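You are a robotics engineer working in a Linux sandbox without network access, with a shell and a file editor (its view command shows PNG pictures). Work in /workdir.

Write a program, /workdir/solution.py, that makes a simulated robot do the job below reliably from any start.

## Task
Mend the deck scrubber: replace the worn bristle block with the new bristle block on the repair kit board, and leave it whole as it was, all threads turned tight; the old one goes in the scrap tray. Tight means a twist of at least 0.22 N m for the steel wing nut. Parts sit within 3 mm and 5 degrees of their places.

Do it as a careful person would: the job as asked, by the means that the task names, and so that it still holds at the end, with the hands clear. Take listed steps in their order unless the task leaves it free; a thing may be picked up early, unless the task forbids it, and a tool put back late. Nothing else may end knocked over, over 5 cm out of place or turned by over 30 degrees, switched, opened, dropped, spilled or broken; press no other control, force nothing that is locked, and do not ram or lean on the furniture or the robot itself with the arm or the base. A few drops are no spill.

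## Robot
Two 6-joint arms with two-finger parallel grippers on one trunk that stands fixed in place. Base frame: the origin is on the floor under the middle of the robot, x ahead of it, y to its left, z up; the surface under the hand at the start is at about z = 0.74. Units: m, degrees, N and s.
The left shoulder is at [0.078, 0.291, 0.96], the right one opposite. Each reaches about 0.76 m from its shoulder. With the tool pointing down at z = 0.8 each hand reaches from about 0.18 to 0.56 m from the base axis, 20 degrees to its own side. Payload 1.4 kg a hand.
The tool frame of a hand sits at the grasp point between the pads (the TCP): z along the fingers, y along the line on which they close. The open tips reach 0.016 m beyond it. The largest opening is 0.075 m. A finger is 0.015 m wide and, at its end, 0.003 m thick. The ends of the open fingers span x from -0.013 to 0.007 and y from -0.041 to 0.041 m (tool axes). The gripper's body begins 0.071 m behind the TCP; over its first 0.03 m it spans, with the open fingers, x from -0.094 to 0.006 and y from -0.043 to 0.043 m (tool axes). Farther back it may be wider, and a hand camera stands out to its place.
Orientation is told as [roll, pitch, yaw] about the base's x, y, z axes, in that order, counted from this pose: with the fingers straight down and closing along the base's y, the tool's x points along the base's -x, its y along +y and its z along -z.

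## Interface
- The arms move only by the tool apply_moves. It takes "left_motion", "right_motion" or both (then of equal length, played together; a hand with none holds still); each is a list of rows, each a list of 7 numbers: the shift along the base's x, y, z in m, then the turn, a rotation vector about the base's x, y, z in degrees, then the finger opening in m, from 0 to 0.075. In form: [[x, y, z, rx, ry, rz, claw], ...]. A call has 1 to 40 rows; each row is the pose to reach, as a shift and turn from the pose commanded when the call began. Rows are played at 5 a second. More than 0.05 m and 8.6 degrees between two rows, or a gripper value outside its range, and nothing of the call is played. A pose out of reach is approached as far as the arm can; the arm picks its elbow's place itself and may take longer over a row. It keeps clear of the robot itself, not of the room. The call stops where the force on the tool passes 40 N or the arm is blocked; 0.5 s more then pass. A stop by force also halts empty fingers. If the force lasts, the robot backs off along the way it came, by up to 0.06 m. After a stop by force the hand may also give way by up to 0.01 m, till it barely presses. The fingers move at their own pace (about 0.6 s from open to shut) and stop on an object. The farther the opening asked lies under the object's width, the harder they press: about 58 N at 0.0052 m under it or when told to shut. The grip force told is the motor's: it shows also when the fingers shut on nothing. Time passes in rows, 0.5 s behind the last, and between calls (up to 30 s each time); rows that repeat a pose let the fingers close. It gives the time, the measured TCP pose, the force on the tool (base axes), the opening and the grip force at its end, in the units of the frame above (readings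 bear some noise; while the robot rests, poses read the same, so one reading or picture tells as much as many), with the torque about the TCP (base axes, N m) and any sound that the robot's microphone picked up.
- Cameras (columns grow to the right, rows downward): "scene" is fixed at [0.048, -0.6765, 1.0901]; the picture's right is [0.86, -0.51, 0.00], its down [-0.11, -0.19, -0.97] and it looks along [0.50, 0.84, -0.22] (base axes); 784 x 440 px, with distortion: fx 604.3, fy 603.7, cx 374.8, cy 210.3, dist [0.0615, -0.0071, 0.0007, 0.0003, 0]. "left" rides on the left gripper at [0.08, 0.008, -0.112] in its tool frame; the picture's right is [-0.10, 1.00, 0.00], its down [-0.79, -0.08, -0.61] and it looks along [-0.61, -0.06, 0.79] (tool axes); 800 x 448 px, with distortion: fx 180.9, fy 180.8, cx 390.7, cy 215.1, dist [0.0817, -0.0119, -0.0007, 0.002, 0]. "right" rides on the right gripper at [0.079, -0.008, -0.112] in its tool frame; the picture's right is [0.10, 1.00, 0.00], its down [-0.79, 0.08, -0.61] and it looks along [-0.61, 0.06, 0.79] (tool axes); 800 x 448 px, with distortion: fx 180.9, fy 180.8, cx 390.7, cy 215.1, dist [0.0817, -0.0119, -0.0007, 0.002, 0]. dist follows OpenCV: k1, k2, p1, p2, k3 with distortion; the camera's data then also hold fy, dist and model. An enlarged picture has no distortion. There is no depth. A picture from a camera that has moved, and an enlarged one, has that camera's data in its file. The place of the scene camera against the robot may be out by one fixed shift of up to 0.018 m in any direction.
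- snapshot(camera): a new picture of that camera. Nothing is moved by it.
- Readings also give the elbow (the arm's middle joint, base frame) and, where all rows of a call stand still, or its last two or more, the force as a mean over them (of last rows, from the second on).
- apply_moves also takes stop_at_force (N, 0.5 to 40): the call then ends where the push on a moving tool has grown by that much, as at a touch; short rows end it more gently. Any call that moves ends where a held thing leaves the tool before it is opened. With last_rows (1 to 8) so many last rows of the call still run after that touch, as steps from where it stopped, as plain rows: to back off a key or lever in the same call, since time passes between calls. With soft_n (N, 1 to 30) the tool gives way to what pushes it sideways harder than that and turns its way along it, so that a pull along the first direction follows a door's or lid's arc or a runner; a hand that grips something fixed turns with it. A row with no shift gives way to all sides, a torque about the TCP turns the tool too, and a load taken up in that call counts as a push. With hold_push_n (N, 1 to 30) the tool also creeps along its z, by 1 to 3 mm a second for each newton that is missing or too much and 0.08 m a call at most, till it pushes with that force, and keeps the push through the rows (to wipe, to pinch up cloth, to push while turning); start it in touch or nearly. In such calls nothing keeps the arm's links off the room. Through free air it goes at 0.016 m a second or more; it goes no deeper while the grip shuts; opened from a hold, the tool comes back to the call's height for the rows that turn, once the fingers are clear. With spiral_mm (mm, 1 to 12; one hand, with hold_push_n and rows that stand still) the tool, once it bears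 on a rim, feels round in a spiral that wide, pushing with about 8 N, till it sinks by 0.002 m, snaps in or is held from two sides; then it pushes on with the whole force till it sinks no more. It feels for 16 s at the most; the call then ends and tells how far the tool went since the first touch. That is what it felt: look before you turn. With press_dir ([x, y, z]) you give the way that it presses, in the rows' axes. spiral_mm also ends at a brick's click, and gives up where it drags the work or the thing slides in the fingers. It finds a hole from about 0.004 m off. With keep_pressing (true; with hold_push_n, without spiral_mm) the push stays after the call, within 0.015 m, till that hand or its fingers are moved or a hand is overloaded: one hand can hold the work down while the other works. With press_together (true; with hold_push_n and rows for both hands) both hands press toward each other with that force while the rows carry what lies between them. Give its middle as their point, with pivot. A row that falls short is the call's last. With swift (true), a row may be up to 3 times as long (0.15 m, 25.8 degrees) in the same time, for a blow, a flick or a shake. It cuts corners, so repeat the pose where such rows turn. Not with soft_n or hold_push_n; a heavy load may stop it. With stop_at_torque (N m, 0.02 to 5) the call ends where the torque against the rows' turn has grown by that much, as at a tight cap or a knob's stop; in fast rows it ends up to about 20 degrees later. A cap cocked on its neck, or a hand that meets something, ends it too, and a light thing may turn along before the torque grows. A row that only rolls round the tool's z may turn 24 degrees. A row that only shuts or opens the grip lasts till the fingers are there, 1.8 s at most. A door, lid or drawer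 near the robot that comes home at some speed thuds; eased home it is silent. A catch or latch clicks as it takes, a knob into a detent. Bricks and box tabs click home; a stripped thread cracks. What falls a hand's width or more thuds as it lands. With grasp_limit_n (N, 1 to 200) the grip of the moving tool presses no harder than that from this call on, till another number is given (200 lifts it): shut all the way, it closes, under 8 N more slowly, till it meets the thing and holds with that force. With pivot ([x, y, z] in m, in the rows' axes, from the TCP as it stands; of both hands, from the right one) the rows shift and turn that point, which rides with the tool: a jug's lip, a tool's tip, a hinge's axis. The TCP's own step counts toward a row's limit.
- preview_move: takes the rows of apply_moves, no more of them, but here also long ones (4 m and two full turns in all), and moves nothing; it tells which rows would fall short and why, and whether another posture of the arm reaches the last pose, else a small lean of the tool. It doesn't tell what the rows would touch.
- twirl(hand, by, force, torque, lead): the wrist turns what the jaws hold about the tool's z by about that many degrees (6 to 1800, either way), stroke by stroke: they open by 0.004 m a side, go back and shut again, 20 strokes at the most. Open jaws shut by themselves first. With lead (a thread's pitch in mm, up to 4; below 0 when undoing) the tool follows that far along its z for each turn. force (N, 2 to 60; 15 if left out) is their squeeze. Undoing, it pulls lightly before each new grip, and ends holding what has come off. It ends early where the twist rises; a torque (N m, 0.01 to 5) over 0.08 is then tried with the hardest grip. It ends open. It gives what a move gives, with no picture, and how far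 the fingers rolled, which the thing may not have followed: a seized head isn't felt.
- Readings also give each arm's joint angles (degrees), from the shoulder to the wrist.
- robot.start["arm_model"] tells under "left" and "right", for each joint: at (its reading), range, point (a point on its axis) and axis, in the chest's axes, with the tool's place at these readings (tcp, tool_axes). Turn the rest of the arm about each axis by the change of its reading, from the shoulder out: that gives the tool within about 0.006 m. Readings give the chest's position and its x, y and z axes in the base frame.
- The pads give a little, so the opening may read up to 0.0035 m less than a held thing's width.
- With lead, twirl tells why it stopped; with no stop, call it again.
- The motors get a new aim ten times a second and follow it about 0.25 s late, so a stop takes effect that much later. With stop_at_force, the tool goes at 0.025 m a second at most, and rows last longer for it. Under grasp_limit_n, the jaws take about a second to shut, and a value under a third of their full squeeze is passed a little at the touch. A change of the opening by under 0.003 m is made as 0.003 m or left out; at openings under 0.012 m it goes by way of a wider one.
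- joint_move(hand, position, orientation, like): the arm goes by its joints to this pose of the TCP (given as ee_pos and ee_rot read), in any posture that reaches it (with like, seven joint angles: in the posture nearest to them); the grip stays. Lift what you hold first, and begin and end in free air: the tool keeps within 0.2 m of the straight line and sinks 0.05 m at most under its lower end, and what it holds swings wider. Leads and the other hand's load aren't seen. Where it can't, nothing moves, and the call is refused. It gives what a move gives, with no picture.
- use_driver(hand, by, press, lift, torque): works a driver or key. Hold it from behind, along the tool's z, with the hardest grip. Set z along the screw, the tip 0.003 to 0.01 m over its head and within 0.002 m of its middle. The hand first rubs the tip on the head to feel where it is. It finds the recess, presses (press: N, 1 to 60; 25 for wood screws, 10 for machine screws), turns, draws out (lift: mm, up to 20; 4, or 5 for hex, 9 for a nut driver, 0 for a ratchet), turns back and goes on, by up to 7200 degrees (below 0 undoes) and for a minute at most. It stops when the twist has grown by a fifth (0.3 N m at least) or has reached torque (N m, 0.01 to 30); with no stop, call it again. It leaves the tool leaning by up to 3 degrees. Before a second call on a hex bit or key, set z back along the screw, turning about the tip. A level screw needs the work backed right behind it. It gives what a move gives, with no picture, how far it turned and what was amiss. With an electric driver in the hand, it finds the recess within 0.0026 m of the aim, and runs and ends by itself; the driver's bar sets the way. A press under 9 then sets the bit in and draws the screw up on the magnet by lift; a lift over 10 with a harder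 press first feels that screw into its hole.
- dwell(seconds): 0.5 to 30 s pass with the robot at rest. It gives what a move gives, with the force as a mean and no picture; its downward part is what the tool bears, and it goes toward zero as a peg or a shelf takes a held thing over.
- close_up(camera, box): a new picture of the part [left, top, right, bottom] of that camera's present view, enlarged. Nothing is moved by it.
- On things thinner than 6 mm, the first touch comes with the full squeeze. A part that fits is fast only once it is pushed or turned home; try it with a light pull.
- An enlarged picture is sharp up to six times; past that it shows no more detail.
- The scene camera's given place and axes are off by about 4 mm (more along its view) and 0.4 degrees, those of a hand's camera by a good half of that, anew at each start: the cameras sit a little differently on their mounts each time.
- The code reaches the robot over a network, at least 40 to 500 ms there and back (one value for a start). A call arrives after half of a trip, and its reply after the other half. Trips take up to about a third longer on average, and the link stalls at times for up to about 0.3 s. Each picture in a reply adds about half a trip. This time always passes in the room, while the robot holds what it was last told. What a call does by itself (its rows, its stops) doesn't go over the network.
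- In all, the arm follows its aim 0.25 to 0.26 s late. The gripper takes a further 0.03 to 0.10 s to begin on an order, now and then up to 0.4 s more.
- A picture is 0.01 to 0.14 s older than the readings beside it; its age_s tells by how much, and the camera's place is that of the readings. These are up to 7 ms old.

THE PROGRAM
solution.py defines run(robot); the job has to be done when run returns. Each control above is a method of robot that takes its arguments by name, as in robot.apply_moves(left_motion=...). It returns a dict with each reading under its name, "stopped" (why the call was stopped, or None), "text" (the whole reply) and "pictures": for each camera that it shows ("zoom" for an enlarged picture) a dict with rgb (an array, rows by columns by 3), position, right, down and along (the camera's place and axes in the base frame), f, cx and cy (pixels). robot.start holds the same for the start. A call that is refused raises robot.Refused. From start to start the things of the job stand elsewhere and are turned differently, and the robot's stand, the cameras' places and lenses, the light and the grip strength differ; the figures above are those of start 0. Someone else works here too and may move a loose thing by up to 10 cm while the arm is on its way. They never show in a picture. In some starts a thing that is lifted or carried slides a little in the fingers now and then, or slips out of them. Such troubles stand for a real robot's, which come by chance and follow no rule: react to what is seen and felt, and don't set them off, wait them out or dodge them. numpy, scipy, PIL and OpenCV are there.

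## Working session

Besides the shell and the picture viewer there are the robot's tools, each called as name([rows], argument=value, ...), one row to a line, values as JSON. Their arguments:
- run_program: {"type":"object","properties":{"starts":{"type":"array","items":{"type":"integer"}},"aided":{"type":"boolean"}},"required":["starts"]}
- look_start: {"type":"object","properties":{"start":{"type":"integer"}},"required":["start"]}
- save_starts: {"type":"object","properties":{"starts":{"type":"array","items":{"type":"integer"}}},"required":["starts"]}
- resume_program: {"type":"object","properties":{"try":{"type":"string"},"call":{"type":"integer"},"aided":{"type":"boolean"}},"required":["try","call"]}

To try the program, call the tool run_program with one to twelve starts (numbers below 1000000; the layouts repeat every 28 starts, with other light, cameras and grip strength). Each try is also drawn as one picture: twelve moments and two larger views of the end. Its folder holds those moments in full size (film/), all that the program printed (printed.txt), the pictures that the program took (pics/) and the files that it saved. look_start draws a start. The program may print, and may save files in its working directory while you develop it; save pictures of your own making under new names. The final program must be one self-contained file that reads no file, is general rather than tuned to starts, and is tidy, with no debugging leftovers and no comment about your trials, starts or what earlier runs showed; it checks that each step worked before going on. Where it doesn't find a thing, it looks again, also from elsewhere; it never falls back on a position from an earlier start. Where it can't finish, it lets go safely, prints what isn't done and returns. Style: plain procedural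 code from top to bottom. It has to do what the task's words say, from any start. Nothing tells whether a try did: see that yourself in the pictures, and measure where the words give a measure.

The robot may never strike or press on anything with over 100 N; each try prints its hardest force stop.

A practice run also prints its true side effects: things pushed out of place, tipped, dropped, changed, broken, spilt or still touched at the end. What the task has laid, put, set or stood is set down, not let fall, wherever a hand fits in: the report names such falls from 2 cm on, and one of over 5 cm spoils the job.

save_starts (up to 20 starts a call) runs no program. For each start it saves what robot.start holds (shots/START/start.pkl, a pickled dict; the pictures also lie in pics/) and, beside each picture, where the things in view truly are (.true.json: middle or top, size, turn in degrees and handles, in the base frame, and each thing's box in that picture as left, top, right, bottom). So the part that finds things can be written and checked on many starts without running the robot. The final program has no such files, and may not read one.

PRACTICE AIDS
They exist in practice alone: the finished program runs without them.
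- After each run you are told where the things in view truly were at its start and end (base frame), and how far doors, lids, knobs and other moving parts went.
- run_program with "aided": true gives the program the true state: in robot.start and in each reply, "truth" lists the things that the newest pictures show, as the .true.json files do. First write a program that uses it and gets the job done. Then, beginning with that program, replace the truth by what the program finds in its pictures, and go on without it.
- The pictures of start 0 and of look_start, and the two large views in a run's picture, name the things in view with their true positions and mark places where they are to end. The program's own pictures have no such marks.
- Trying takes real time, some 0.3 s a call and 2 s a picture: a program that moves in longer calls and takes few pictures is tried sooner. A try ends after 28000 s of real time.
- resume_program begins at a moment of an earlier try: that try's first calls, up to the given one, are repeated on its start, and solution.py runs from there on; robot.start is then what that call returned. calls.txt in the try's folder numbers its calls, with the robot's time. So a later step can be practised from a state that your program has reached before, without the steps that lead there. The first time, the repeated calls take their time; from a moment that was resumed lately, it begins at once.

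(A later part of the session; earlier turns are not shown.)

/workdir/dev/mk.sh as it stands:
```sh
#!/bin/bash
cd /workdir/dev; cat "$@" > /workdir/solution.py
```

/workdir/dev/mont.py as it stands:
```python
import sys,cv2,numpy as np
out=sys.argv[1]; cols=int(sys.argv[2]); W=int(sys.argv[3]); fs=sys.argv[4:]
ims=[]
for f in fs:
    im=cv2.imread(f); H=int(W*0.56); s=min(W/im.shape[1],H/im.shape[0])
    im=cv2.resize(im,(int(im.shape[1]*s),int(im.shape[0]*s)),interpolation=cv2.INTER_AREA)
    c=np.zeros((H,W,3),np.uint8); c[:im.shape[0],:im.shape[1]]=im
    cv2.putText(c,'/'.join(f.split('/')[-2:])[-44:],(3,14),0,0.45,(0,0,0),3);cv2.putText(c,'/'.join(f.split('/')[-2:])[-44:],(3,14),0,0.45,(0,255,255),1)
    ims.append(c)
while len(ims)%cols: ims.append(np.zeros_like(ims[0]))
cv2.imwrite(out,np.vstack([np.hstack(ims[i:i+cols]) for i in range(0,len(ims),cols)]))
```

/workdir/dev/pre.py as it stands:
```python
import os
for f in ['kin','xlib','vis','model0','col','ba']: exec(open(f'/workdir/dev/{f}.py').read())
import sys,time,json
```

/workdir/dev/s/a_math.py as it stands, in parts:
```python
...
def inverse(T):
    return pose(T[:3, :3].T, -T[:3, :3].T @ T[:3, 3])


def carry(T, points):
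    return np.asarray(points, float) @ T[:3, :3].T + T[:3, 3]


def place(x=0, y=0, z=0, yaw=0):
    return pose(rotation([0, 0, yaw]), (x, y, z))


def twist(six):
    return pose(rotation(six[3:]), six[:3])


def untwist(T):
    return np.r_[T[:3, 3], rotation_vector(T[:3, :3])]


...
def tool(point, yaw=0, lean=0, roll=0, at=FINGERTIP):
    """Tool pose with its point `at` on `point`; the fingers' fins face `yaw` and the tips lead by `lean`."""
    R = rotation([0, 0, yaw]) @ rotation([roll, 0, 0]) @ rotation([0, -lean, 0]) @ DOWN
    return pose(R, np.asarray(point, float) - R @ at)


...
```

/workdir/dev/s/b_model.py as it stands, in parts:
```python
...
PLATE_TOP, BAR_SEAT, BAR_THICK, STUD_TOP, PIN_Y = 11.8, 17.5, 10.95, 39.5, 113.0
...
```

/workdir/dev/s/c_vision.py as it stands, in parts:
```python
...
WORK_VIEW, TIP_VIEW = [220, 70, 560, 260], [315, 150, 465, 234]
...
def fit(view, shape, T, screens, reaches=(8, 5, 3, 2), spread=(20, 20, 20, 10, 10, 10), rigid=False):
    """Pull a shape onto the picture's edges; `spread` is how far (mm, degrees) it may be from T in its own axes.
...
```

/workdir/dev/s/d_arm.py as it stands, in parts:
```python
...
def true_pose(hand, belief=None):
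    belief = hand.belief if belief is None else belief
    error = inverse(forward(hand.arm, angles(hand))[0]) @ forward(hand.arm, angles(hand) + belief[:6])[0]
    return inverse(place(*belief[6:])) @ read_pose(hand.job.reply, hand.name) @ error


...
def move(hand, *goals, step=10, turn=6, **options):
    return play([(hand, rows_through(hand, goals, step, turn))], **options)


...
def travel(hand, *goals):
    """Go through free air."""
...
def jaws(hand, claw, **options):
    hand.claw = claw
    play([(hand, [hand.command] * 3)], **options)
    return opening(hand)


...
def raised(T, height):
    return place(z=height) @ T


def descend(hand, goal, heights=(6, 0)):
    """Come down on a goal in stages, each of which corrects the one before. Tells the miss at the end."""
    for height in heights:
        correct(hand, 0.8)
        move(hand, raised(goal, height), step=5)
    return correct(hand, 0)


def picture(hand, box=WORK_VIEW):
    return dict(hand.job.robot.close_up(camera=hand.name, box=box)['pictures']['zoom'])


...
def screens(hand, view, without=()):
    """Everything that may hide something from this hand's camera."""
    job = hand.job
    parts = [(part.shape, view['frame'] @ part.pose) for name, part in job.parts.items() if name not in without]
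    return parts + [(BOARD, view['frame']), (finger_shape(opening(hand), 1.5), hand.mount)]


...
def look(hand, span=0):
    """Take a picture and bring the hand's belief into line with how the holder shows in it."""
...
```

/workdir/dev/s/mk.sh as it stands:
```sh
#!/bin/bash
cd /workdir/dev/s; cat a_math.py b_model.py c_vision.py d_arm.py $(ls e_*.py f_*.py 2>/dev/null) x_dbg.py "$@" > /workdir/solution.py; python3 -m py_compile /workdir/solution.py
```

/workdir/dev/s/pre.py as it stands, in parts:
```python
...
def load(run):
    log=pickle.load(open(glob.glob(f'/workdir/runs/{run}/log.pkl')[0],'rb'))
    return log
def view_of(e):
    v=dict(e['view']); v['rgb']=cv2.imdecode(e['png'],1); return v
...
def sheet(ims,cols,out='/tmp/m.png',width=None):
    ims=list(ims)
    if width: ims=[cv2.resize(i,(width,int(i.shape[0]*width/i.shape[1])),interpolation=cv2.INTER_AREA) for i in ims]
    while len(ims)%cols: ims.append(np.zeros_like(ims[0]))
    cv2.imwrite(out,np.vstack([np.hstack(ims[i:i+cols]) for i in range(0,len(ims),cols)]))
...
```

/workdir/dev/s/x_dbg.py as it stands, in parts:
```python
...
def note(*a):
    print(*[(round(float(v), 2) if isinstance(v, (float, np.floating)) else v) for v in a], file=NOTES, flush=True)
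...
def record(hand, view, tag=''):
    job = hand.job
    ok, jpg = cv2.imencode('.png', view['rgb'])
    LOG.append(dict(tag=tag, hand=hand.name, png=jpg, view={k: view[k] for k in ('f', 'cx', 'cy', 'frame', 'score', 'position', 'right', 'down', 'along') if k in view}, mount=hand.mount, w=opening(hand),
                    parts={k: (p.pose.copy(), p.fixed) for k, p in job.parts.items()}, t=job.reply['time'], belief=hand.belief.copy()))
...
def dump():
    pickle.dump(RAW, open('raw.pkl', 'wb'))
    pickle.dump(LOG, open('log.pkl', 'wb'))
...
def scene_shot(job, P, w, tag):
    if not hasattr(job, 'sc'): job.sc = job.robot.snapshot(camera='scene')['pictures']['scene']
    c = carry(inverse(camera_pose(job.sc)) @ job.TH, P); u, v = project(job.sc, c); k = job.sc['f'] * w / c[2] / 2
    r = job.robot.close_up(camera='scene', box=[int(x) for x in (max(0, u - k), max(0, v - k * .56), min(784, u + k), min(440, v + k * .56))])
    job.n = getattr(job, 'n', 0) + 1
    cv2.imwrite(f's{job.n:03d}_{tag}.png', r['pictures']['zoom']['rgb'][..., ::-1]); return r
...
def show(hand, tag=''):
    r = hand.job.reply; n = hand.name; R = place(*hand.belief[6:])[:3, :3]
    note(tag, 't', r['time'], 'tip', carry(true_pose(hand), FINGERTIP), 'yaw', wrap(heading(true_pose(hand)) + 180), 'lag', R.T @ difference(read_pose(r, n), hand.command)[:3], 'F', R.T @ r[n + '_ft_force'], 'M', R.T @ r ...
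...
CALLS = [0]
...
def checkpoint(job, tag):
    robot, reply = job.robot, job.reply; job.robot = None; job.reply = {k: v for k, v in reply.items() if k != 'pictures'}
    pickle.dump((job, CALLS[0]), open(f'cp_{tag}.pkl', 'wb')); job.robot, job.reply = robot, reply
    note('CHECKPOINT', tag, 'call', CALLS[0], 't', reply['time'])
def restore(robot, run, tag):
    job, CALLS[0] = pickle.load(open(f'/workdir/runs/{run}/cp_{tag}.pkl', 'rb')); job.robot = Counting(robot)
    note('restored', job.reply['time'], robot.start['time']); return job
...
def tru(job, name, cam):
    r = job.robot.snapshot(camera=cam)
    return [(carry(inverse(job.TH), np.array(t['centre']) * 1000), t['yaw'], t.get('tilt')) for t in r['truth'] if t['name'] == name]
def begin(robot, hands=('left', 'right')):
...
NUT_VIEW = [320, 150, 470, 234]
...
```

View /workdir/start0/pics/000_scene.png

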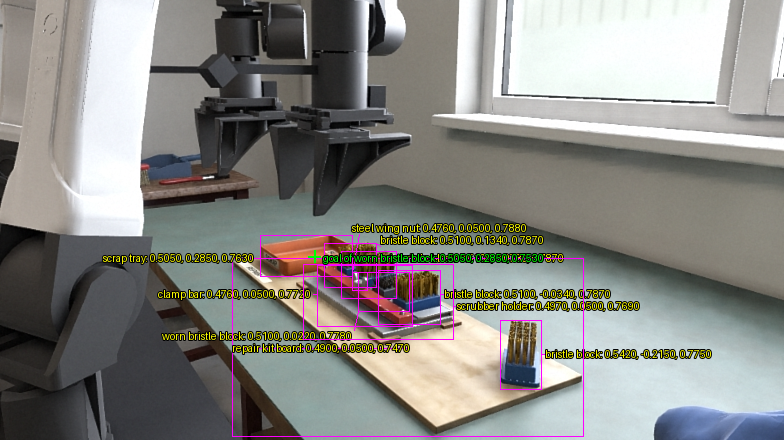

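```bash
cd /workdir/dev/s; cat e10.py e11.py e13.py e14.py ov.py; ls /workdir/runs | tail -30; ls /workdir/runs/022_start0 /workdir/runs/022_start0/pics | head -40; cat /workdir/shots/0/pics/000_scene.true.json | head -120
```

```text
HUB = lambda z, a: place(yaw=a) @ tool((-2, 0, z + 2), 0, 40, at=(6.3, 0, 16))
WING = lambda z, a: place(yaw=a) @ tool((-14, 0, z + 12), 0, 5)
def sweep(L, G, angles):
    out = []; job = L.job
    for a in angles:
        move(L, G(a)); out.append('%d:%.0f/%.2f/%.1f' % (a, wrap(heading(true_pose(L)) + 180), job.reply[L.name + '_moment'][2], opening(L)))
        if job.reply['stopped']: note(job.reply['stopped'][:80]); break
        if job.reply.get('sound'): out.append(str(job.reply['sound']))
    note(' '.join(out)); return a
def run(robot):
    job = begin(robot, ('left',)); L = job.left
    travel(L, WING(60, -90)); look(L); turned = 0; last = -90; tw = -90
    for k in range(26):
        t = truth(job, 'steel wing nut', 'left')[0]; w = wrap(t[1] + 8, 180) - 8
        turned += (t[1] - tw + 20) % 360 - 20; tw = t[1]
        zn = NUT_SEAT + turned / 360 * 1.25; note(k, t[0], t[1], 'turned', turned, 'zn', zn, 't', job.reply['time'])
        job.parts['nut'].pose = place(z=zn, yaw=w + 90)
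        low = turned < 400
        if low and -65 < w < 0:
            jaws(L, 22); travel(L, HUB(zn + 24, w)); look(L); settle(L, 1); look(L)
            move(L, HUB(zn, w), step=4); settle(L, 1, tries=2); jaws(L, 0); show(L, 'hub')
            a = sweep(L, lambda a: HUB(zn, a), [a for a in list(range(-50, -10, 6)) + [0, 15, 30] if a > w])
            jaws(L, 22); move(L, HUB(zn + 40, a))
        else:
            end = -57 if low and w < -65 else 86
            L.claw = 10; travel(L, WING(zn + 22, w)); look(L); settle(L, 1)
            move(L, WING(zn, w), step=4); settle(L, 1, tries=2); jaws(L, 0); show(L, 'wing')
            a = sweep(L, lambda a: WING(zn, a), [a for a in (-75, -57, -45, -35, -20, 0, 20, 35, 45, 55, 70, 86) if w < a <= end])
            if turned > 700: shot(L, 'end', NUT_VIEW)
            jaws(L, 10); move(L, WING(zn + 22, a))
    note(truth(job, 'steel wing nut', 'left')[0])
    dump()
WING = lambda z, a: place(yaw=a) @ tool((-14, 0, z + 12), 0, 5)
def in_hand(hand, name, shape, guess, spread, box=NUT_VIEW):
    job = hand.job; view = picture(hand, box); view['frame'] = hand.mount @ inverse(true_pose(hand))
    T, s, n = fit(view, shape, hand.mount @ guess, screens(hand, view, [name]), (10, 6, 3, 2), spread)
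    held = inverse(hand.mount) @ T; job.parts[name].pose = true_pose(hand) @ held; record(hand, view, name)
    note('held', untwist(inverse(guess) @ held), s, n); return held
def run(robot):
    CALLS[0] = 432
    job = begin(robot); L = job.left; zn = 35.5; w = -94
    job.parts['nut'].pose = place(z=zn, yaw=w + 90)
    L.claw = 10; travel(L, WING(zn + 40, w)); look(L); move(L, WING(zn + 22, w)); look(L); settle(L, 1); see_nut(L, zn)
    move(L, WING(zn, w), step=4); settle(L, 1, tries=2); jaws(L, 0); show(L, 'wing')
    sweep(L, lambda a: WING(zn, a), [-60, -30, 0]); look(L)
    held = in_hand(L, 'nut', NUT, inverse(true_pose(L)) @ place(z=zn, yaw=90), (.3, 3, 3, 3, .5, .5))
    checkpoint(job, 'pinched')
    for dz in (3, 6, 12):
        move(L, WING(zn + dz, 0), step=2); show(L, 'lift'); note(tru(job, 'steel wing nut', 'left'), tru(job, 'scrubber holder', 'left'))
    held = in_hand(L, 'nut', NUT, held, (.3, 3, 3, 3, .5, .5))
    job.held = held; checkpoint(job, 'lifted')
    N = lambda x, y, z, a: place(x, y, z, a + 90) @ inverse(held)
    move(L, N(-20, 0, 50, 0)); look(L); move(L, N(0, 0, 44, 0)); look(L); settle(L, .5); look(L); settle(L, .5); look(L); show(L, 'over')
    note(tru(job, 'steel wing nut', 'left'))
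    for z in (41, 39, 37, 35.5, 34):
        move(L, N(0, 0, z, 0), step=1); show(L, 'down %.1f' % z); note((true_pose(L) @ held)[:3, 3], tru(job, 'steel wing nut', 'left'))
    held = in_hand(L, 'nut', NUT, held, (.3, 3, 3, 3, .5, .5))
    sweep(L, lambda a: N(0, 0, 34.5, a), [-20, -40, -60, -80, -94]); jaws(L, 10); move(L, WING(zn + 22, -94))
    checkpoint(job, 'placed')
    for k in range(5):
        t = tru(job, 'steel wing nut', 'left')[0]; note(t); zn = t[0][2] - 10.5; w = wrap(t[1], 180) % 180
        job.parts['nut'].pose = place(z=zn, yaw=w + 90)
        travel(L, WING(zn + 22, w)); look(L); settle(L, 1)
        move(L, WING(zn, w), step=4); settle(L, 1, tries=2); jaws(L, 0); show(L, 'wing')
        a = sweep(L, lambda a: WING(zn - .5, a), [60, 30, 0, -30, -60, -94]); jaws(L, 10); move(L, WING(zn + 22, a))
    note(tru(job, 'steel wing nut', 'left')); checkpoint(job, 'end')
    dump()
HUB = lambda z, a: place(yaw=a) @ tool((-2, 0, z + 2), 0, 40, at=(6.3, 0, 16))
WING = lambda z, a: place(yaw=a) @ tool((-14, 0, z + 12), 0, 7)
def run(robot):
    job = restore(robot, '024_start0', 'end'); L = job.left; zn = NUT_SEAT; hub = False
    for k in range(6):
        t = tru(job, 'steel wing nut', 'left')[0]; w = wrap(t[1] + 2, 180) - 2; note(k, t, w)
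        job.parts['nut'].pose = place(z=zn, yaw=w + 90)
        hub = hub and abs(w) < 60 or 25 < w < 56
        G = HUB if hub else WING
        L.claw = 22 if hub else 13; travel(L, G(zn + 24, min(w, 83))); view = look(L)
        note(descend(L, G(zn, min(w, 83)), (11, 0))); jaws(L, 0); show(L, 'hub' if hub else 'wing')
        a = min(w, 83); out = []; hub = False
        while a > (-97 if G is WING else -50):
            a -= 3; move(L, G(zn, a)); mz = job.reply['left_moment'][2]
            out.append('%d:%.0f/%.2f/%.1f' % (a, wrap(heading(true_pose(L)) + 180), mz, opening(L)))
            if mz > .25: out.append('[%d]' % wrap(tru(job, 'steel wing nut', 'left')[0][1], 180))
            if job.reply.get('sound'): out.append(str(job.reply['sound']))
            if G is WING and opening(L) > 5: hub = True; break
            if job.reply['stopped'] or mz > 2.2: break
        note(' '.join(out))
        jaws(L, 22 if G is HUB else 12); move(L, raised(L.goal, 24)); checkpoint(job, 'k%d' % k)
        if hub and not 30 < abs(a) < 65: break
    note(tru(job, 'steel wing nut', 'left'))
    dump()
HUB = lambda z, a: place(yaw=a) @ tool((-2, 0, z + 2), 0, 40, at=(6.3, 0, 16))
WING = lambda z, a: place(yaw=a) @ tool((-14, 0, z + 12), 0, 7)
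def fine(L, G, angles):
    job = L.job; out = []
    for a in angles:
        move(L, G(NUT_SEAT, a)); mz = job.reply['left_moment'][2]; reply = job.reply
        out.append('%d:%.0f/%.2f/%.1f[%d]' % (a, wrap(heading(true_pose(L)) + 180), mz, opening(L), wrap(tru(job, 'steel wing nut', 'left')[0][1], 180)))
        if reply.get('sound'): out.append(str(reply['sound']))
        if reply['stopped'] or mz > 2.5: out.append(str(reply['stopped'])); break
    note(' '.join(out))
def run(robot):
    job = restore(robot, '025_start0', 'k0'); L = job.left; zn = NUT_SEAT
    L.claw = 13; travel(L, WING(zn + 24, -58)); look(L); descend(L, WING(zn, -58), (11, 0)); jaws(L, 0)
    fine(L, WING, range(-56, -44, 2)); fine(L, WING, range(-48, -74, -2))
    jaws(L, 12); move(L, raised(L.goal, 24))
    L.claw = 22; travel(L, HUB(zn + 24, -50)); look(L); note(descend(L, HUB(zn, -50), (11, 0))); jaws(L, 0); show(L)
    fine(L, HUB, range(-54, -112, -3)); note(job.reply['text'])
    jaws(L, 22); move(L, raised(L.goal, 30))
    dump()
exec(open('/workdir/dev/s/pre.py').read())
log=load(sys.argv[1]); idx=[int(i) for i in sys.argv[2:]]
sheet([label(draw(view_of(log[i]),scene_of(log[i])),f"{i} {log[i]['hand']} {log[i]['tag']} t={log[i]['t']} {log[i]['view'].get('score',0):.2f}") for i in idx],2)
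009_start1
010_start0
010_start1
010_start10
010_start11
010_start2
010_start3
010_start4
010_start5
010_start6
010_start7
010_start8
010_start9
011_start0
011_start3
012_start3
013_start0
014_start0
015_start0
016_start0
017_start0
018_start0
019_start0
020_start0
021_start0
022_start0
023_start0
024_start0
025_start0
026_start0
/workdir/runs/022_start0:
calls.txt
cp_lifted.pkl
cp_pinched.pkl
cp_placed.pkl
film
film.png
notes.txt
pics
printed.txt
solution.py

/workdir/runs/022_start0/pics:
482_scene.json
482_scene.png
488_zoom.json
488_zoom.png
490_zoom.json
490_zoom.png
491_zoom.json
491_zoom.png
494_zoom.json
494_zoom.png
496_zoom.json
496_zoom.png
497_zoom.json
497_zoom.png
499_zoom.json
499_zoom.png
501_zoom.json
501_zoom.png
507_zoom.json
507_zoom.png
514_zoom.json
514_zoom.png
515_zoom.json
515_zoom.png
517_left.json
517_left.png
518_left.json
{"time_s": 0.0, "things": [{"name": "bristle block", "centre": [0.51, 0.134, 0.787], "size": [0.043, 0.08, 0.053], "yaw": -90.0, "tilt": 0, "foot_top_z": [0.761, 0.814], "box": [324, 243, 376, 287]}, {"name": "bristle block", "centre": [0.51, 0.078, 0.787], "size": [0.043, 0.08, 0.053], "yaw": -90.0, "tilt": 0, "foot_top_z": [0.761, 0.814], "box": [341, 251, 396, 298]}, {"name": "bristle block", "centre": [0.542, -0.215, 0.775], "size": [0.043, 0.08, 0.053], "yaw": 134.0, "tilt": 0, "foot_top_z": [0.749, 0.802], "box": [500, 320, 541, 389]}, {"name": "bristle block", "centre": [0.51, -0.034, 0.787], "size": [0.043, 0.08, 0.053], "yaw": -90.0, "tilt": 0, "foot_top_z": [0.761, 0.814], "box": [378, 270, 440, 324]}, {"name": "clamp bar", "centre": [0.476, 0.05, 0.772], "size": [0.244, 0.022, 0.011], "yaw": -90.0, "tilt": 0, "foot_top_z": [0.766, 0.778], "box": [317, 265, 412, 326]}, {"name": "steel wing nut", "centre": [0.476, 0.05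, 0.788], "size": [0.04, 0.017, 0.021], "yaw": -90.0, "tilt": 0, "foot_top_z": [0.777, 0.798], "box": [352, 272, 367, 290]}, {"name": "worn bristle block", "centre": [0.51, 0.022, 0.778], "size": [0.043, 0.08, 0.035], "yaw": -90.0, "tilt": 0, "foot_top_z": [0.761, 0.796], "box": [358, 272, 409, 311]}, {"name": "scrap", "top": [0.505, 0.285, 0.753], "size": [0.114, 0.144], "yaw": -90.0}, {"name": "scrubber holder", "centre": [0.497, 0.05, 0.769], "size": [0.244, 0.115, 0.04], "yaw": -90.0, "tilt": 0, "foot_top_z": [0.749, 0.789], "box": [303, 264, 453, 339]}, {"name": "repair kit board", "centre": [0.49, 0.05, 0.747], "size": [0.62, 0.21, 0.015], "yaw": -90.0, "tilt": 0, "foot_top_z": [0.74, 0.755], "box": [232, 258, 583, 436]}, {"name": "scrap tray", "centre": [0.505, 0.285, 0.763], "size": [0.12, 0.15, 0.028], "yaw": -90.0, "tilt": 0, "foot_top_z": [0.749, 0.777], "box": [260, 235, 352, 276]}]}
```

```bash
cd /workdir/dev/s; python3 ov.py 022_start0 0 1 2 3; ls /workdir/runs/021_start0 | head -30
```

```text
calls.txt
film
film.png
log.pkl
notes.txt
pics
printed.txt
raw.pkl
solution.py
v017_end.png
v019_end.png
v021_end.png
v023_end.png
v025_end.png
v027_end.png
v029_end.png
v031_end.png
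v033_end.png
v035_end.png
v037_end.png
v039_end.png
v041_end.png
v043_end.png
v045_end.png
v047_end.pngTraceback (most recent call last):
  File "/workdir/dev/s/ov.py", line 2, in <module>
    log=load(sys.argv[1]); idx=[int(i) for i in sys.argv[2:]]
  File "<string>", line 5, in load
IndexError: list index out of range
```

```bash
cd /workdir/dev/s; python3 ov.py 021_start0 0 1 2 3
```

```text
(no output)
```

View /tmp/m.png

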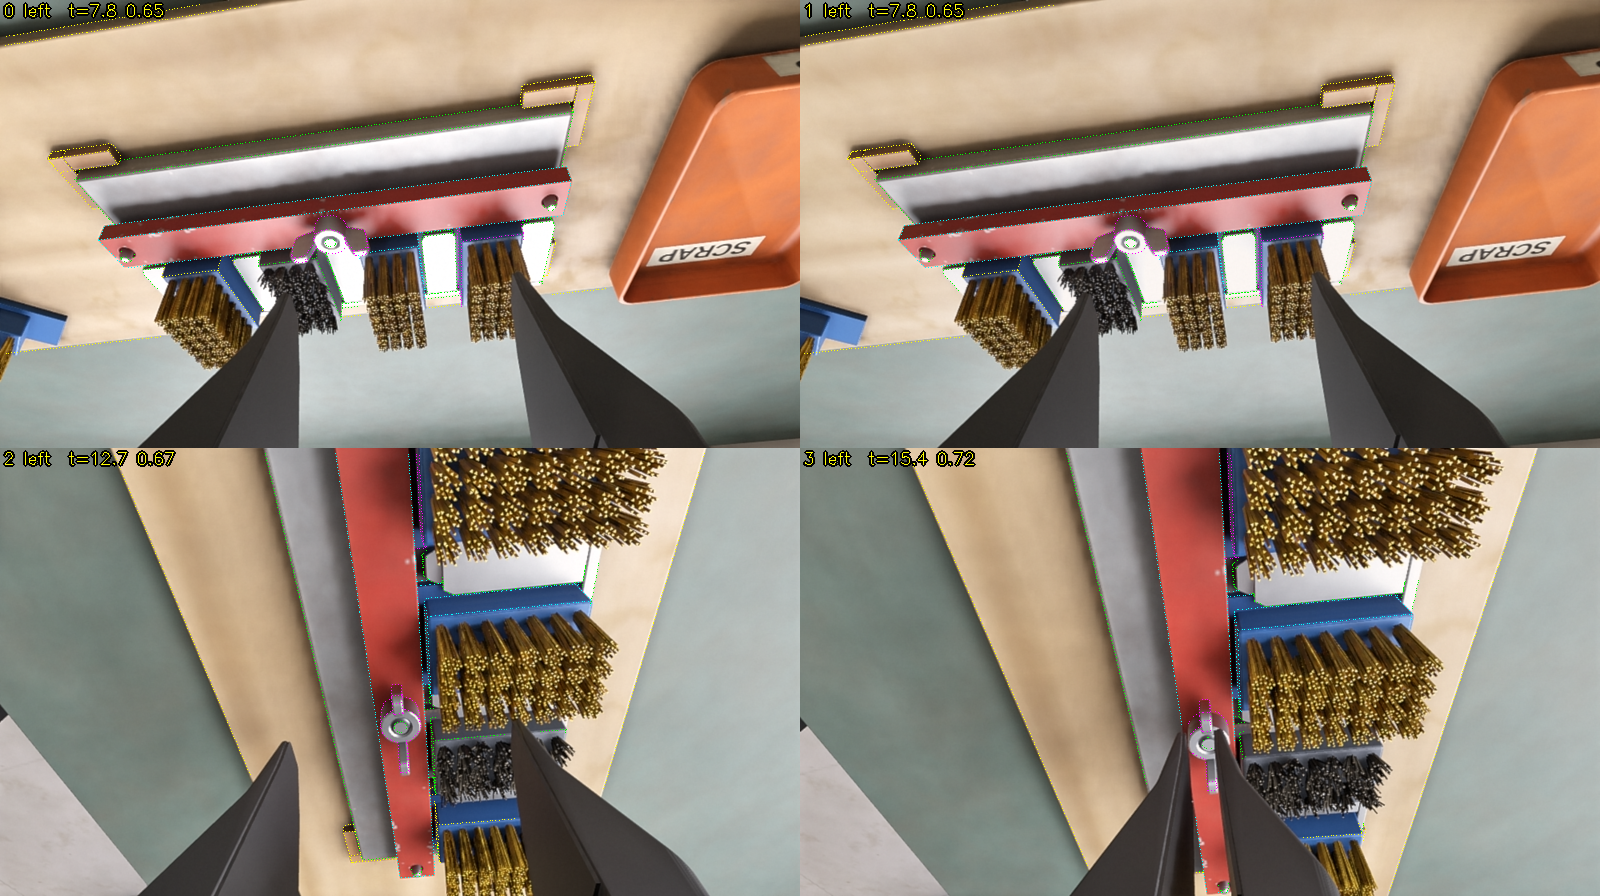

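```bash
cd /workdir/dev/s; cat > e15.py <<'EOF'
OUT = lambda lean=10: place(yaw=180) @ tool((14, 0, 12), 0, lean)
def in_hand(hand, name, guess, spread, box=WORK_VIEW):
    job = hand.job; view = picture(hand, box); view['frame'] = hand.mount @ inverse(true_pose(hand))
    T, s, n = fit(view, job.parts[name].shape, hand.mount @ guess, screens(hand, view, [name]), (10, 6, 3, 2), spread)
    held = inverse(hand.mount) @ T; job.parts[name].pose = true_pose(hand) @ held; record(hand, view, name)
    note('held', untwist(inverse(guess) @ held), s, n); return held
def run(robot):
    CALLS[0] = 432
    job = begin(robot); L = job.left; zn = 35.5
    N = job.parts['nut'].pose = place(z=zn, yaw=-4); G = place(yaw=-90) @ tool((14, 0, 12), 0, 10)
    L.claw = 13; travel(L, raised(N @ G, 40)); look(L); move(L, raised(N @ G, 24)); look(L)
    note(descend(L, N @ G, (11, 0))); jaws(L, 0); show(L, 'wing')
    held = in_hand(L, 'nut', inverse(G), (3, 3, 3, 3, 3, 3), NUT_VIEW)
    move(L, raised(N @ G, 25), step=4); held = in_hand(L, 'nut', held, (3, 3, 3, 3, 3, 3), NUT_VIEW); note(tru(job, 'steel wing nut', 'left'))
    P = place(-25, 60, PLATE_TOP)
    move(L, raised(P, 48) @ inverse(held)); move(L, raised(P, 24) @ inverse(held)); job.parts['nut'].pose = true_pose(L) @ held; look(L)
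    note(descend(L, raised(P, -1) @ inverse(held), (11, 0))); show(L, 'set'); note(tru(job, 'steel wing nut', 'left'))
    jaws(L, 13); move(L, raised(L.goal, 40)); job.parts['nut'].pose = P; note(tru(job, 'steel wing nut', 'left'))
    B = place(z=BAR_SEAT); G = tool((0, 121, 2), -90, 38, at=(6.3, 0, 16)); L.claw = 32
    travel(L, raised(B @ G, 70)); look(L); move(L, raised(B @ G, 24)); look(L); job.parts['bar'].fixed = False
    checkpoint(job, 'overbar')
    note(descend(L, B @ G, (11, 0))); jaws(L, 0); show(L, 'bar'); look(L)
    held = in_hand(L, 'bar', inverse(true_pose(L)) @ B, (3, 3, 3, 3, 3, 3))
    for dz in (5, 10, 15, 20, 25, 30, 35):
        move(L, raised(B @ G, dz), step=3); show(L, 'lift'); note(tru(job, 'clamp bar', 'left'), tru(job, 'scrubber holder', 'left'))
        held = in_hand(L, 'bar', held, (3, 3, 3, 3, 3, 3)); note(untwist(true_pose(L) @ held))
    look(L); job.held = held; scene_shot(job, (0, 0, 30), 330, 'lifted')
    checkpoint(job, 'barup')
    dump()
EOF
./mk.sh e15.py
```

```text
(no output)
```

resume_program(try="021_start0", call=432, aided=true)

```text
start 0: the program ran to its end; ended at 675 s after 76 calls; force stops 0; side effects: ds bar is still touched; picture: runs/027_start0/film.png
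truly, at the start (base frame, m): bristle block middle [0.51, 0.134, 0.787], turned -90.0 degrees; bristle block middle [0.51, 0.078, 0.787], turned -90.0 degrees; bristle block middle [0.542, -0.215, 0.775], turned 134.0 degrees; bristle block middle [0.51, -0.034, 0.787], turned -90.0 degrees; clamp bar middle [0.476, 0.05, 0.772], turned -90.0 degrees; steel wing nut middle [0.476, 0.05, 0.788], turned -90.0 degrees; worn bristle block middle [0.51, 0.022, 0.778], turned -90.0 degrees; scrap top [0.505, 0.285, 0.753], turned -90.0 degrees; scrubber holder middle [0.497, 0.05, 0.769], turned -90.0 degrees; repair kit board middle [0.49, 0.05, 0.747], turned -90.0 degrees; scrap tray middle [0.505, 0.285, 0.763], turned -90.0 degrees
truly, at the end (base frame, m): bristle block middle [0.509, 0.134, 0.787], turned -90.0 degrees; bristle block middle [0.51, 0.078, 0.787], turned -90.0 degrees; bristle block middle [0.543, -0.215, 0.775], turned 134.0 degrees; bristle block middle [0.51, -0.034, 0.787], turned -90.0 degrees; clamp bar middle [0.475, 0.049, 0.79], turned -90.0 degrees; steel wing nut middle [0.454, 0.112, 0.771], turned -89.0 degrees; worn bristle block middle [0.51, 0.021, 0.778], turned -89.0 degrees; scrap top [0.505, 0.285, 0.753], turned -90.0 degrees; scrap tray middle [0.505, 0.285, 0.763], turned -90.0 degrees; scrubber holder middle [0.497, 0.05, 0.769], turned -90.0 degrees; repair kit board middle [0.49, 0.05, 0.747], turned -90.0 degrees; blue work t-shirt middle [0.457, -0.553, 0.784], its own corners (two of the hem, then the upper outer ends) [[0.466, -0.647, 0.743], [0.439, -0.543, 0.742], [0.586, -0.634, 0.752], [0.398, -0.622, 0.741]], the middle of its top edge [0.49, -0.443, 0.745], 12% lying open
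```

```bash
cd /workdir/runs; cat 027_start0/notes.txt | cut -c1-220; cat 027_start0/printed.txt | tail
```

```text
mount right [ 0.19  1.01 -0.85 -0.1   0.01  0.07] 0.32
look right [-2.19  1.88  0.77  0.02  1.54  1.29] [0.6 0.6 0.6] 684
look right [ 0.26 -0.2   0.01  0.09  0.1   0.07] [0.6  0.6  0.61] 687
mount left [-2.93 -1.23  1.64  0.17  0.   -0.14] 0.32
look left [ 1.59  2.95  1.29  0.52  0.5  -1.14] [0.62 0.63 0.62] 688
look left [ 0.15  0.01 -0.14 -0.    0.05 -0.  ] [0.63 0.62 0.62] 696
look left [-0.01  0.05 -2.37 -0.18 -0.43  0.55] [0.63 0.63 0.64] 469
look left [ 0.02  0.01 -0.43  0.12  0.04 -0.11] [0.62 0.62 0.56] 502
[0.88 0.35 2.41]
wing t 631.0 tip [ -0.03 -14.6   46.8 ] yaw -94.39 lag [-0.89  0.46 -4.32] F [-4.38  3.82  0.1 ] M [ 0.05 -0.03  0.04] w 2.9 58.4  
held [ 0.13  2.68  3.51 -1.04 -0.12  0.36] 0.62 149
held [-0.04 -0.41 -0.1  -1.38 -0.11 -0.08] 0.62 144
[(array([-2.,  0., 68.]), -94.0, 1)]
look left [-2.97 -2.24  0.36  0.5  -0.98 -0.31] [0.56 0.56 0.46] 634
[-1.24 -0.75 -1.38]
set t 641.7 tip [-23.94  44.15  20.07] yaw -90.16 lag [-0.22 -0.33 -6.  ] F [ 2.33 -1.46  5.9 ] M [ 0.02  0.02 -0.04] w 2.9 58.6  
[(array([-22.,  61.,  23.]), -89.0, 2)]
[(array([-22.,  62.,  22.]), -89.0, 0)]
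look left [1.91 1.7  1.17 0.15 0.5  0.16] [0.64 0.63 0.38] 542
look left [ 1.13  0.2   0.31  0.03 -0.01  0.09] [0.63 0.63 0.63] 520
CHECKPOINT overbar call 472 t 650.3
[ 0.18 -0.24  0.13]
bar t 655.6 tip [ -0.55 115.67  22.54] yaw -90.21 lag [ 0.69 -0.09 -3.22] F [-4.1  0.4  0.9] M [ 0.1   0.   -0.03] w 21.8 58.0  
look left [ 0.07 -1.2  -0.44  0.09  0.16 -0.43] [0.58 0.57 0.57] 310
held [-0.03  1.19  0.64 -0.14 -0.14  0.21] 0.88 43
lift t 657.8 tip [ -0.46 115.41  23.96] yaw -90.38 lag [0.5  0.21 0.29] F [-0.2 -1.5 -3.9] M [ 0.25 -0.    0.06] w 21.8 57.3  
[(array([-1.,  0., 24.]), -89.0, 0)] [(array([22., -1., 20.]), -90.0, 0)]
held [-0.04  0.17 -0.2   0.13  0.   -0.05] 0.91 46
[ 0.1   2.3  19.62  0.09 -0.06  0.2 ]
lift t 660.2 tip [ -0.39 115.31  29.37] yaw -90.38 lag [ 0.47  0.31 -0.1 ] F [ 1.5 -2.7 -3.9] M [ 0.24 -0.02  0.06] w 21.8 58.1  
[(array([-1.,  0., 28.]), -89.0, 1)] [(array([22., -1., 20.]), -90.0, 0)]
held [-0.06  0.02 -1.16  0.56  0.27  0.04] 0.9 46
[ 0.25  2.22 23.86  0.65  0.12  0.31]
lift t 662.5 tip [ -0.08 115.29  34.37] yaw -90.48 lag [ 0.13  0.32 -0.1 ] F [ 1.2 -3.5 -4.5] M [ 0.31 -0.08  0.08] w 21.4 57.9  
[(array([-1.,  0., 30.]), -90.0, 2)] [(array([22., -1., 20.]), -90.0, 0)]
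held [-0.19  0.23 -2.49  1.25 -0.21 -0.16] 0.91 44
[ 0.16  2.46 26.38  1.9  -0.08  0.04]
lift t 664.9 tip [  0.26 114.98  39.37] yaw -90.48 lag [-0.2   0.62 -0.1 ] F [ 0.3 -3.4 -3.8] M [ 0.31 -0.01  0.09] w 21.4 58.1  
[(array([-1.,  0., 33.]), -90.0, 3)] [(array([22., -1., 20.]), -90.0, 0)]
held [ 0.08  1.03 -2.44  1.32 -0.32 -0.02] 0.87 40
[ 0.58  3.26 28.97  3.22 -0.4   0.02]
lift t 667.3 tip [  0.31 114.35  44.38] yaw -90.67 lag [-0.24  1.22 -0.1 ] F [ 0.7 -2.6 -5.2] M [ 0.25 -0.03  0.08] w 21.8 57.9  
[(array([-1., -1., 36.]), -90.0, 4)] [(array([22., -1., 20.]), -90.0, 0)]
held [-0.03 -0.53 -2.76  1.29 -0.19  0.03] 0.88 41
[ 0.51  2.24 31.4   4.41 -0.74 -0.02]
lift t 669.6 tip [  0.74 114.04  48.98] yaw -90.58 lag [-0.67  1.53  0.3 ] F [ 0.5 -3.  -4.6] M [ 0.31 -0.05  0.09] w 21.8 57.8  
[(array([-1., -1., 38.]), -90.0, 6)] [(array([22., -1., 20.]), -90.0, 0)]
held [ 0.14  0.74 -2.22  1.17  0.36  0.07] 0.88 39
[ 1.16  2.84 33.85  5.58 -0.3   0.11]
lift t 672.0 tip [  0.59 113.69  54.61] yaw -90.77 lag [-0.51  1.83 -0.3 ] F [ 1.  -2.2 -5.8] M [ 0.3  -0.05  0.08] w 21.8 58.5  
[(array([-1., -1., 41.]), -90.0, 7)] [(array([22.,  0., 20.]), -90.0, 0)]
held [-0.11 -0.86 -3.19  1.49 -0.19 -0.03] 0.87 39
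[ 0.83  1.87 36.61  6.88 -0.65  0.02]
look left [-0.58 -2.31 -0.81  0.2   0.2  -0.46] [0.68 0.68 0.25] 431
CHECKPOINT barup call 508 t 672.0
```

```bash
cd /workdir/dev/s; cat > t10.py <<'EOF'
exec(open('/workdir/dev/s/pre.py').read())
log=load('027_start0')
print([(i,e['tag'],e['t']) for i,e in enumerate(log)])
ims=[view_of(log[i])['rgb'][...,::-1] for i in (9,11,-1)]+[cv2.imread(glob.glob('/workdir/runs/027_start0/s001*')[0])]
sheet([cv2.resize(i,(800,448)) for i in ims],2)
EOF
python3 t10.py
```

```text
[(0, '', 609.5), (1, '', 609.5), (2, '', 618.6), (3, '', 618.6), (4, '', 623.7), (5, '', 625.6), (6, 'nut', 631.0), (7, 'nut', 633.6), (8, '', 638.0), (9, '', 647.8), (10, '', 650.3), (11, '', 655.6), (12, 'bar', 655.6), (13, 'bar', 657.8), (14, 'bar', 660.2), (15, 'bar', 662.5), (16, 'bar', 664.9), (17, 'bar', 667.3), (18, 'bar', 669.6), (19, 'bar', 672.0), (20, '', 672.0)]
```

View /tmp/m.png

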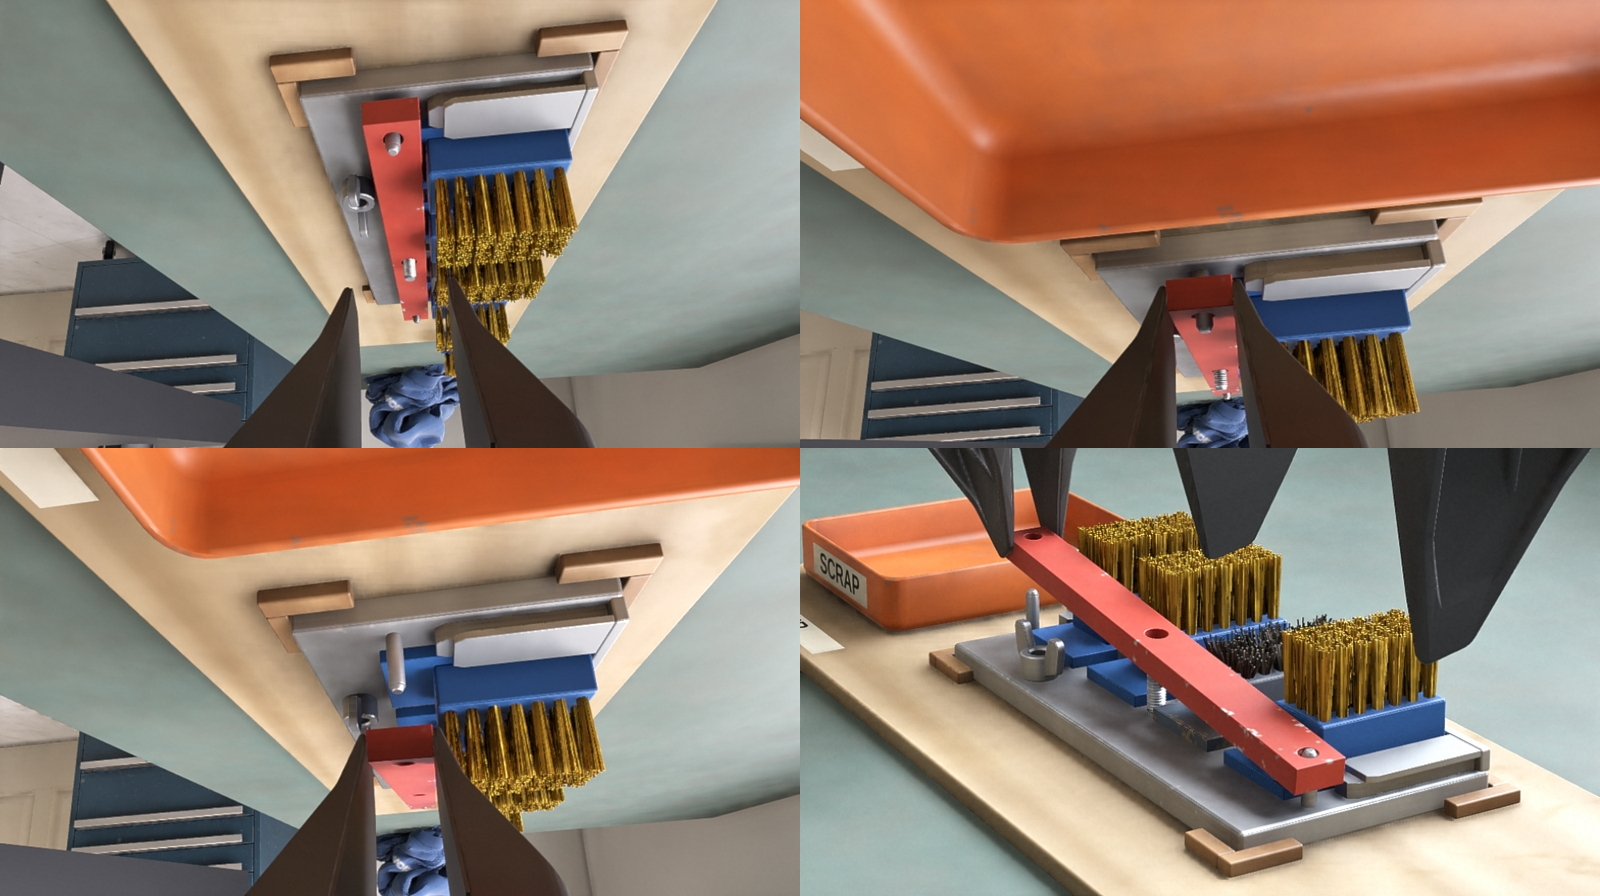

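```bash
cd /workdir/dev/s; sed -n '1,/^def run/p' e15.py | head -n -1 > h1.py; cat > e16.py <<'EOF'
def state(job, L, held):
    held = in_hand(L, 'bar', held, (3, 3, 3, 3, 3, 3)); B = true_pose(L) @ held
    note('   t', job.reply['time'], 'ends', carry(B, (0, 113, 0)), carry(B, (0, -113, 0)), tru(job, 'clamp bar', 'left'), tru(job, 'scrubber holder', 'left')); return held
def run(robot):
    job = restore(robot, '027_start0', 'overbar'); L = job.left
    B = place(z=BAR_SEAT); G = tool((0, 121, 2), -90, 38, at=(6.3, 0, 16))
    note(descend(L, B @ G, (11, 0))); jaws(L, 0); show(L, 'bar')
    held = state(job, L, inverse(true_pose(L)) @ B)
    move(L, raised(B @ G, 33), step=10); show(L, 'lift'); held = state(job, L, held @ twist([0, 0, 0, 0, 0, 0])); scene_shot(job, (0, -60, 30), 200, 'a')
    for k in range(3):
        job.reply = job.robot.dwell(seconds=3); held = state(job, L, held)
    scene_shot(job, (0, -60, 30), 200, 'b')
    for dz in (40, 45, 50, 55, 60):
        move(L, raised(B @ G, dz), step=10); show(L, 'lift'); held = state(job, L, held); scene_shot(job, (0, -60, 30), 200, 'c')
    dump()
EOF
./mk.sh h1.py e16.py
```

```text
(no output)
```

resume_program(try="027_start0", call=472, aided=true)

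```text
start 0: the program ran to its end; ended at 688 s after 50 calls; force stops 0; side effects: ds bar is still touched; picture: runs/028_start0/film.png
truly, at the start (base frame, m): bristle block middle [0.51, 0.134, 0.787], turned -90.0 degrees; bristle block middle [0.51, 0.078, 0.787], turned -90.0 degrees; bristle block middle [0.542, -0.215, 0.775], turned 134.0 degrees; bristle block middle [0.51, -0.034, 0.787], turned -90.0 degrees; clamp bar middle [0.476, 0.05, 0.772], turned -90.0 degrees; steel wing nut middle [0.476, 0.05, 0.788], turned -90.0 degrees; worn bristle block middle [0.51, 0.022, 0.778], turned -90.0 degrees; scrap top [0.505, 0.285, 0.753], turned -90.0 degrees; scrubber holder middle [0.497, 0.05, 0.769], turned -90.0 degrees; repair kit board middle [0.49, 0.05, 0.747], turned -90.0 degrees; scrap tray middle [0.505, 0.285, 0.763], turned -90.0 degrees
truly, at the end (base frame, m): bristle block middle [0.509, 0.135, 0.787], turned -90.0 degrees; bristle block middle [0.509, 0.079, 0.787], turned -90.0 degrees; bristle block middle [0.542, -0.215, 0.775], turned 134.0 degrees; bristle block middle [0.51, -0.033, 0.787], turned -90.0 degrees; clamp bar middle [0.475, 0.048, 0.802], turned -90.0 degrees; steel wing nut middle [0.454, 0.114, 0.771], turned -90.0 degrees; worn bristle block middle [0.51, 0.022, 0.778], turned -90.0 degrees; scrap top [0.505, 0.285, 0.753], turned -90.0 degrees; scrubber holder middle [0.497, 0.051, 0.769], turned -90.0 degrees; scrap tray middle [0.505, 0.285, 0.763], turned -90.0 degrees; repair kit board middle [0.49, 0.05, 0.747], turned -90.0 degrees; blue work t-shirt middle [0.457, -0.553, 0.784], its own corners (two of the hem, then the upper outer ends) [[0.466, -0.647, 0.743], [0.439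, -0.543, 0.742], [0.586, -0.634, 0.752], [0.398, -0.622, 0.741]], the middle of its top edge [0.49, -0.443, 0.745], 12% lying open
```

```bash
cd /workdir/runs; cat 028_start0/notes.txt | cut -c1-220; python3 ../dev/mont.py /tmp/m.png 3 530 028_start0/s00[1-7]*
```

```text
restored 650.3 650.6
[ 0.87 -0.55 -0.58]
bar t 655.2 tip [ -0.7  116.21  22.99] yaw -90.12 lag [ 0.48 -0.51 -3.1 ] F [ 3.1 -0.7  2. ] M [ 0.15 -0.02  0.04] w 21.8 58.4  
held [ 0.35  1.88  1.08 -0.15 -0.14  0.52] 0.93 43
   t 655.2 ends [ -0.68 114.87  18.28] [   1.38 -111.12   18.87] [(array([ 0.,  0., 23.]), -89.0, 0)] [(array([22., -1., 20.]), -90.0, 0)]
lift t 658.0 tip [  0.77 114.81  52.97] yaw -90.41 lag [-1.01  0.84 -0.05] F [ 7.3  -3.29 -4.1 ] M [ 0.26 -0.03  0.02] w 21.8 58.2  
held [ 1.31  2.03 -3.28  2.23 -0.37 -0.2 ] 0.58 48
   t 658.0 ends [  2.47 115.42  49.4 ] [   3.4  -110.46   41.96] [(array([ 0., -1., 38.]), -90.0, 7)] [(array([22., -1., 20.]), -90.0, 0)]
held [ 5.3  -0.57 -2.21  0.94 -0.9   3.15] 0.82 39
   t 663.7 ends [  1.35 114.77  49.15] [  14.77 -110.57   38.29] [(array([-1., -1., 38.]), -90.0, 7)] [(array([22., -1., 20.]), -90.0, 0)]
held [ 0.46  0.46  0.03  0.05 -0.13  0.19] 0.84 37
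   t 668.6 ends [  1.31 115.33  49.5 ] [  15.48 -109.96   38.47] [(array([-1., -1., 39.]), -90.0, 7)] [(array([22., -1., 20.]), -90.0, 0)]
held [ 0.1   0.11 -0.01  0.02  0.01  0.05] 0.81 38
   t 673.6 ends [  1.33 115.44  49.65] [  16.09 -109.8    38.52] [(array([-1., -1., 39.]), -90.0, 7)] [(array([21.,  0., 20.]), -90.0, 0)]
lift t 676.1 tip [  0.46 114.07  59.79] yaw -90.51 lag [-0.69  1.55  0.15] F [ 1.  -3.  -4.3] M [ 0.25 -0.1   0.09] w 21.4 57.7  
held [ 2.65  0.42 -1.86  0.98  0.07  1.21] 0.83 38
   t 676.1 ends [  1.54 114.89  56.06] [  20.64 -109.84   41.65] [(array([-1., -2., 42.]), -90.0, 9)] [(array([21.,  0., 20.]), -90.0, 0)]
lift t 678.7 tip [  0.82 113.3   65.52] yaw -90.61 lag [-1.05  2.26 -0.54] F [-0.7 -3.  -4.2] M [ 0.21 -0.06  0.07] w 21.4 57.7  
held [ 2.52 -0.4  -3.18  1.52 -0.71  1.13] 0.78 35
   t 678.7 ends [  2.24 113.66  61.58] [  25.84 -110.3    42.58] [(array([-1., -2., 45.]), -90.0, 10)] [(array([21.,  0., 20.]), -90.0, 0)]
lift t 681.2 tip [  0.99 112.88  70.31] yaw -90.61 lag [-1.21  2.66 -0.33] F [ 1.  -3.2 -5.8] M [ 0.17 -0.06  0.11] w 21.4 58.0  
held [ 1.82 -0.04 -2.69  1.28  0.01  0.9 ] 0.82 36
   t 681.2 ends [  2.45 113.19  66.2 ] [  29.79 -109.88   42.37] [(array([-1., -2., 47.]), -90.0, 11)] [(array([21.,  0., 20.]), -90.0, 0)]
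lift t 683.8 tip [  1.18 112.77  74.19] yaw -90.52 lag [-1.47  2.77  0.77] F [-0.1 -4.7 -5.1] M [ 0.17 -0.08  0.1 ] w 21.4 58.2  
held [ 1.24 -0.25 -2.2   1.03 -0.22  0.6 ] 0.74 34
   t 683.8 ends [  2.74 112.83  69.87] [  32.37 -109.49   42.07] [(array([-1., -2., 50.]), -90.0, 12)] [(array([21.,  1., 20.]), -90.0, 0)]
lift t 686.4 tip [  0.76 111.85  79.41] yaw -90.62 lag [-1.03  3.68  0.58] F [ 1.1 -4.5 -5.7] M [ 0.16 -0.01  0.15] w 21.4 57.9  
held [ 1.41  0.13 -2.43  1.18  0.07  0.27] 0.6 40
   t 686.4 ends [  3.19 112.12  75.04] [  33.94 -109.49   43.13] [(array([-1., -2., 52.]), -90.0, 13)] [(array([21.,  1., 20.]), -90.0, 0)]
```

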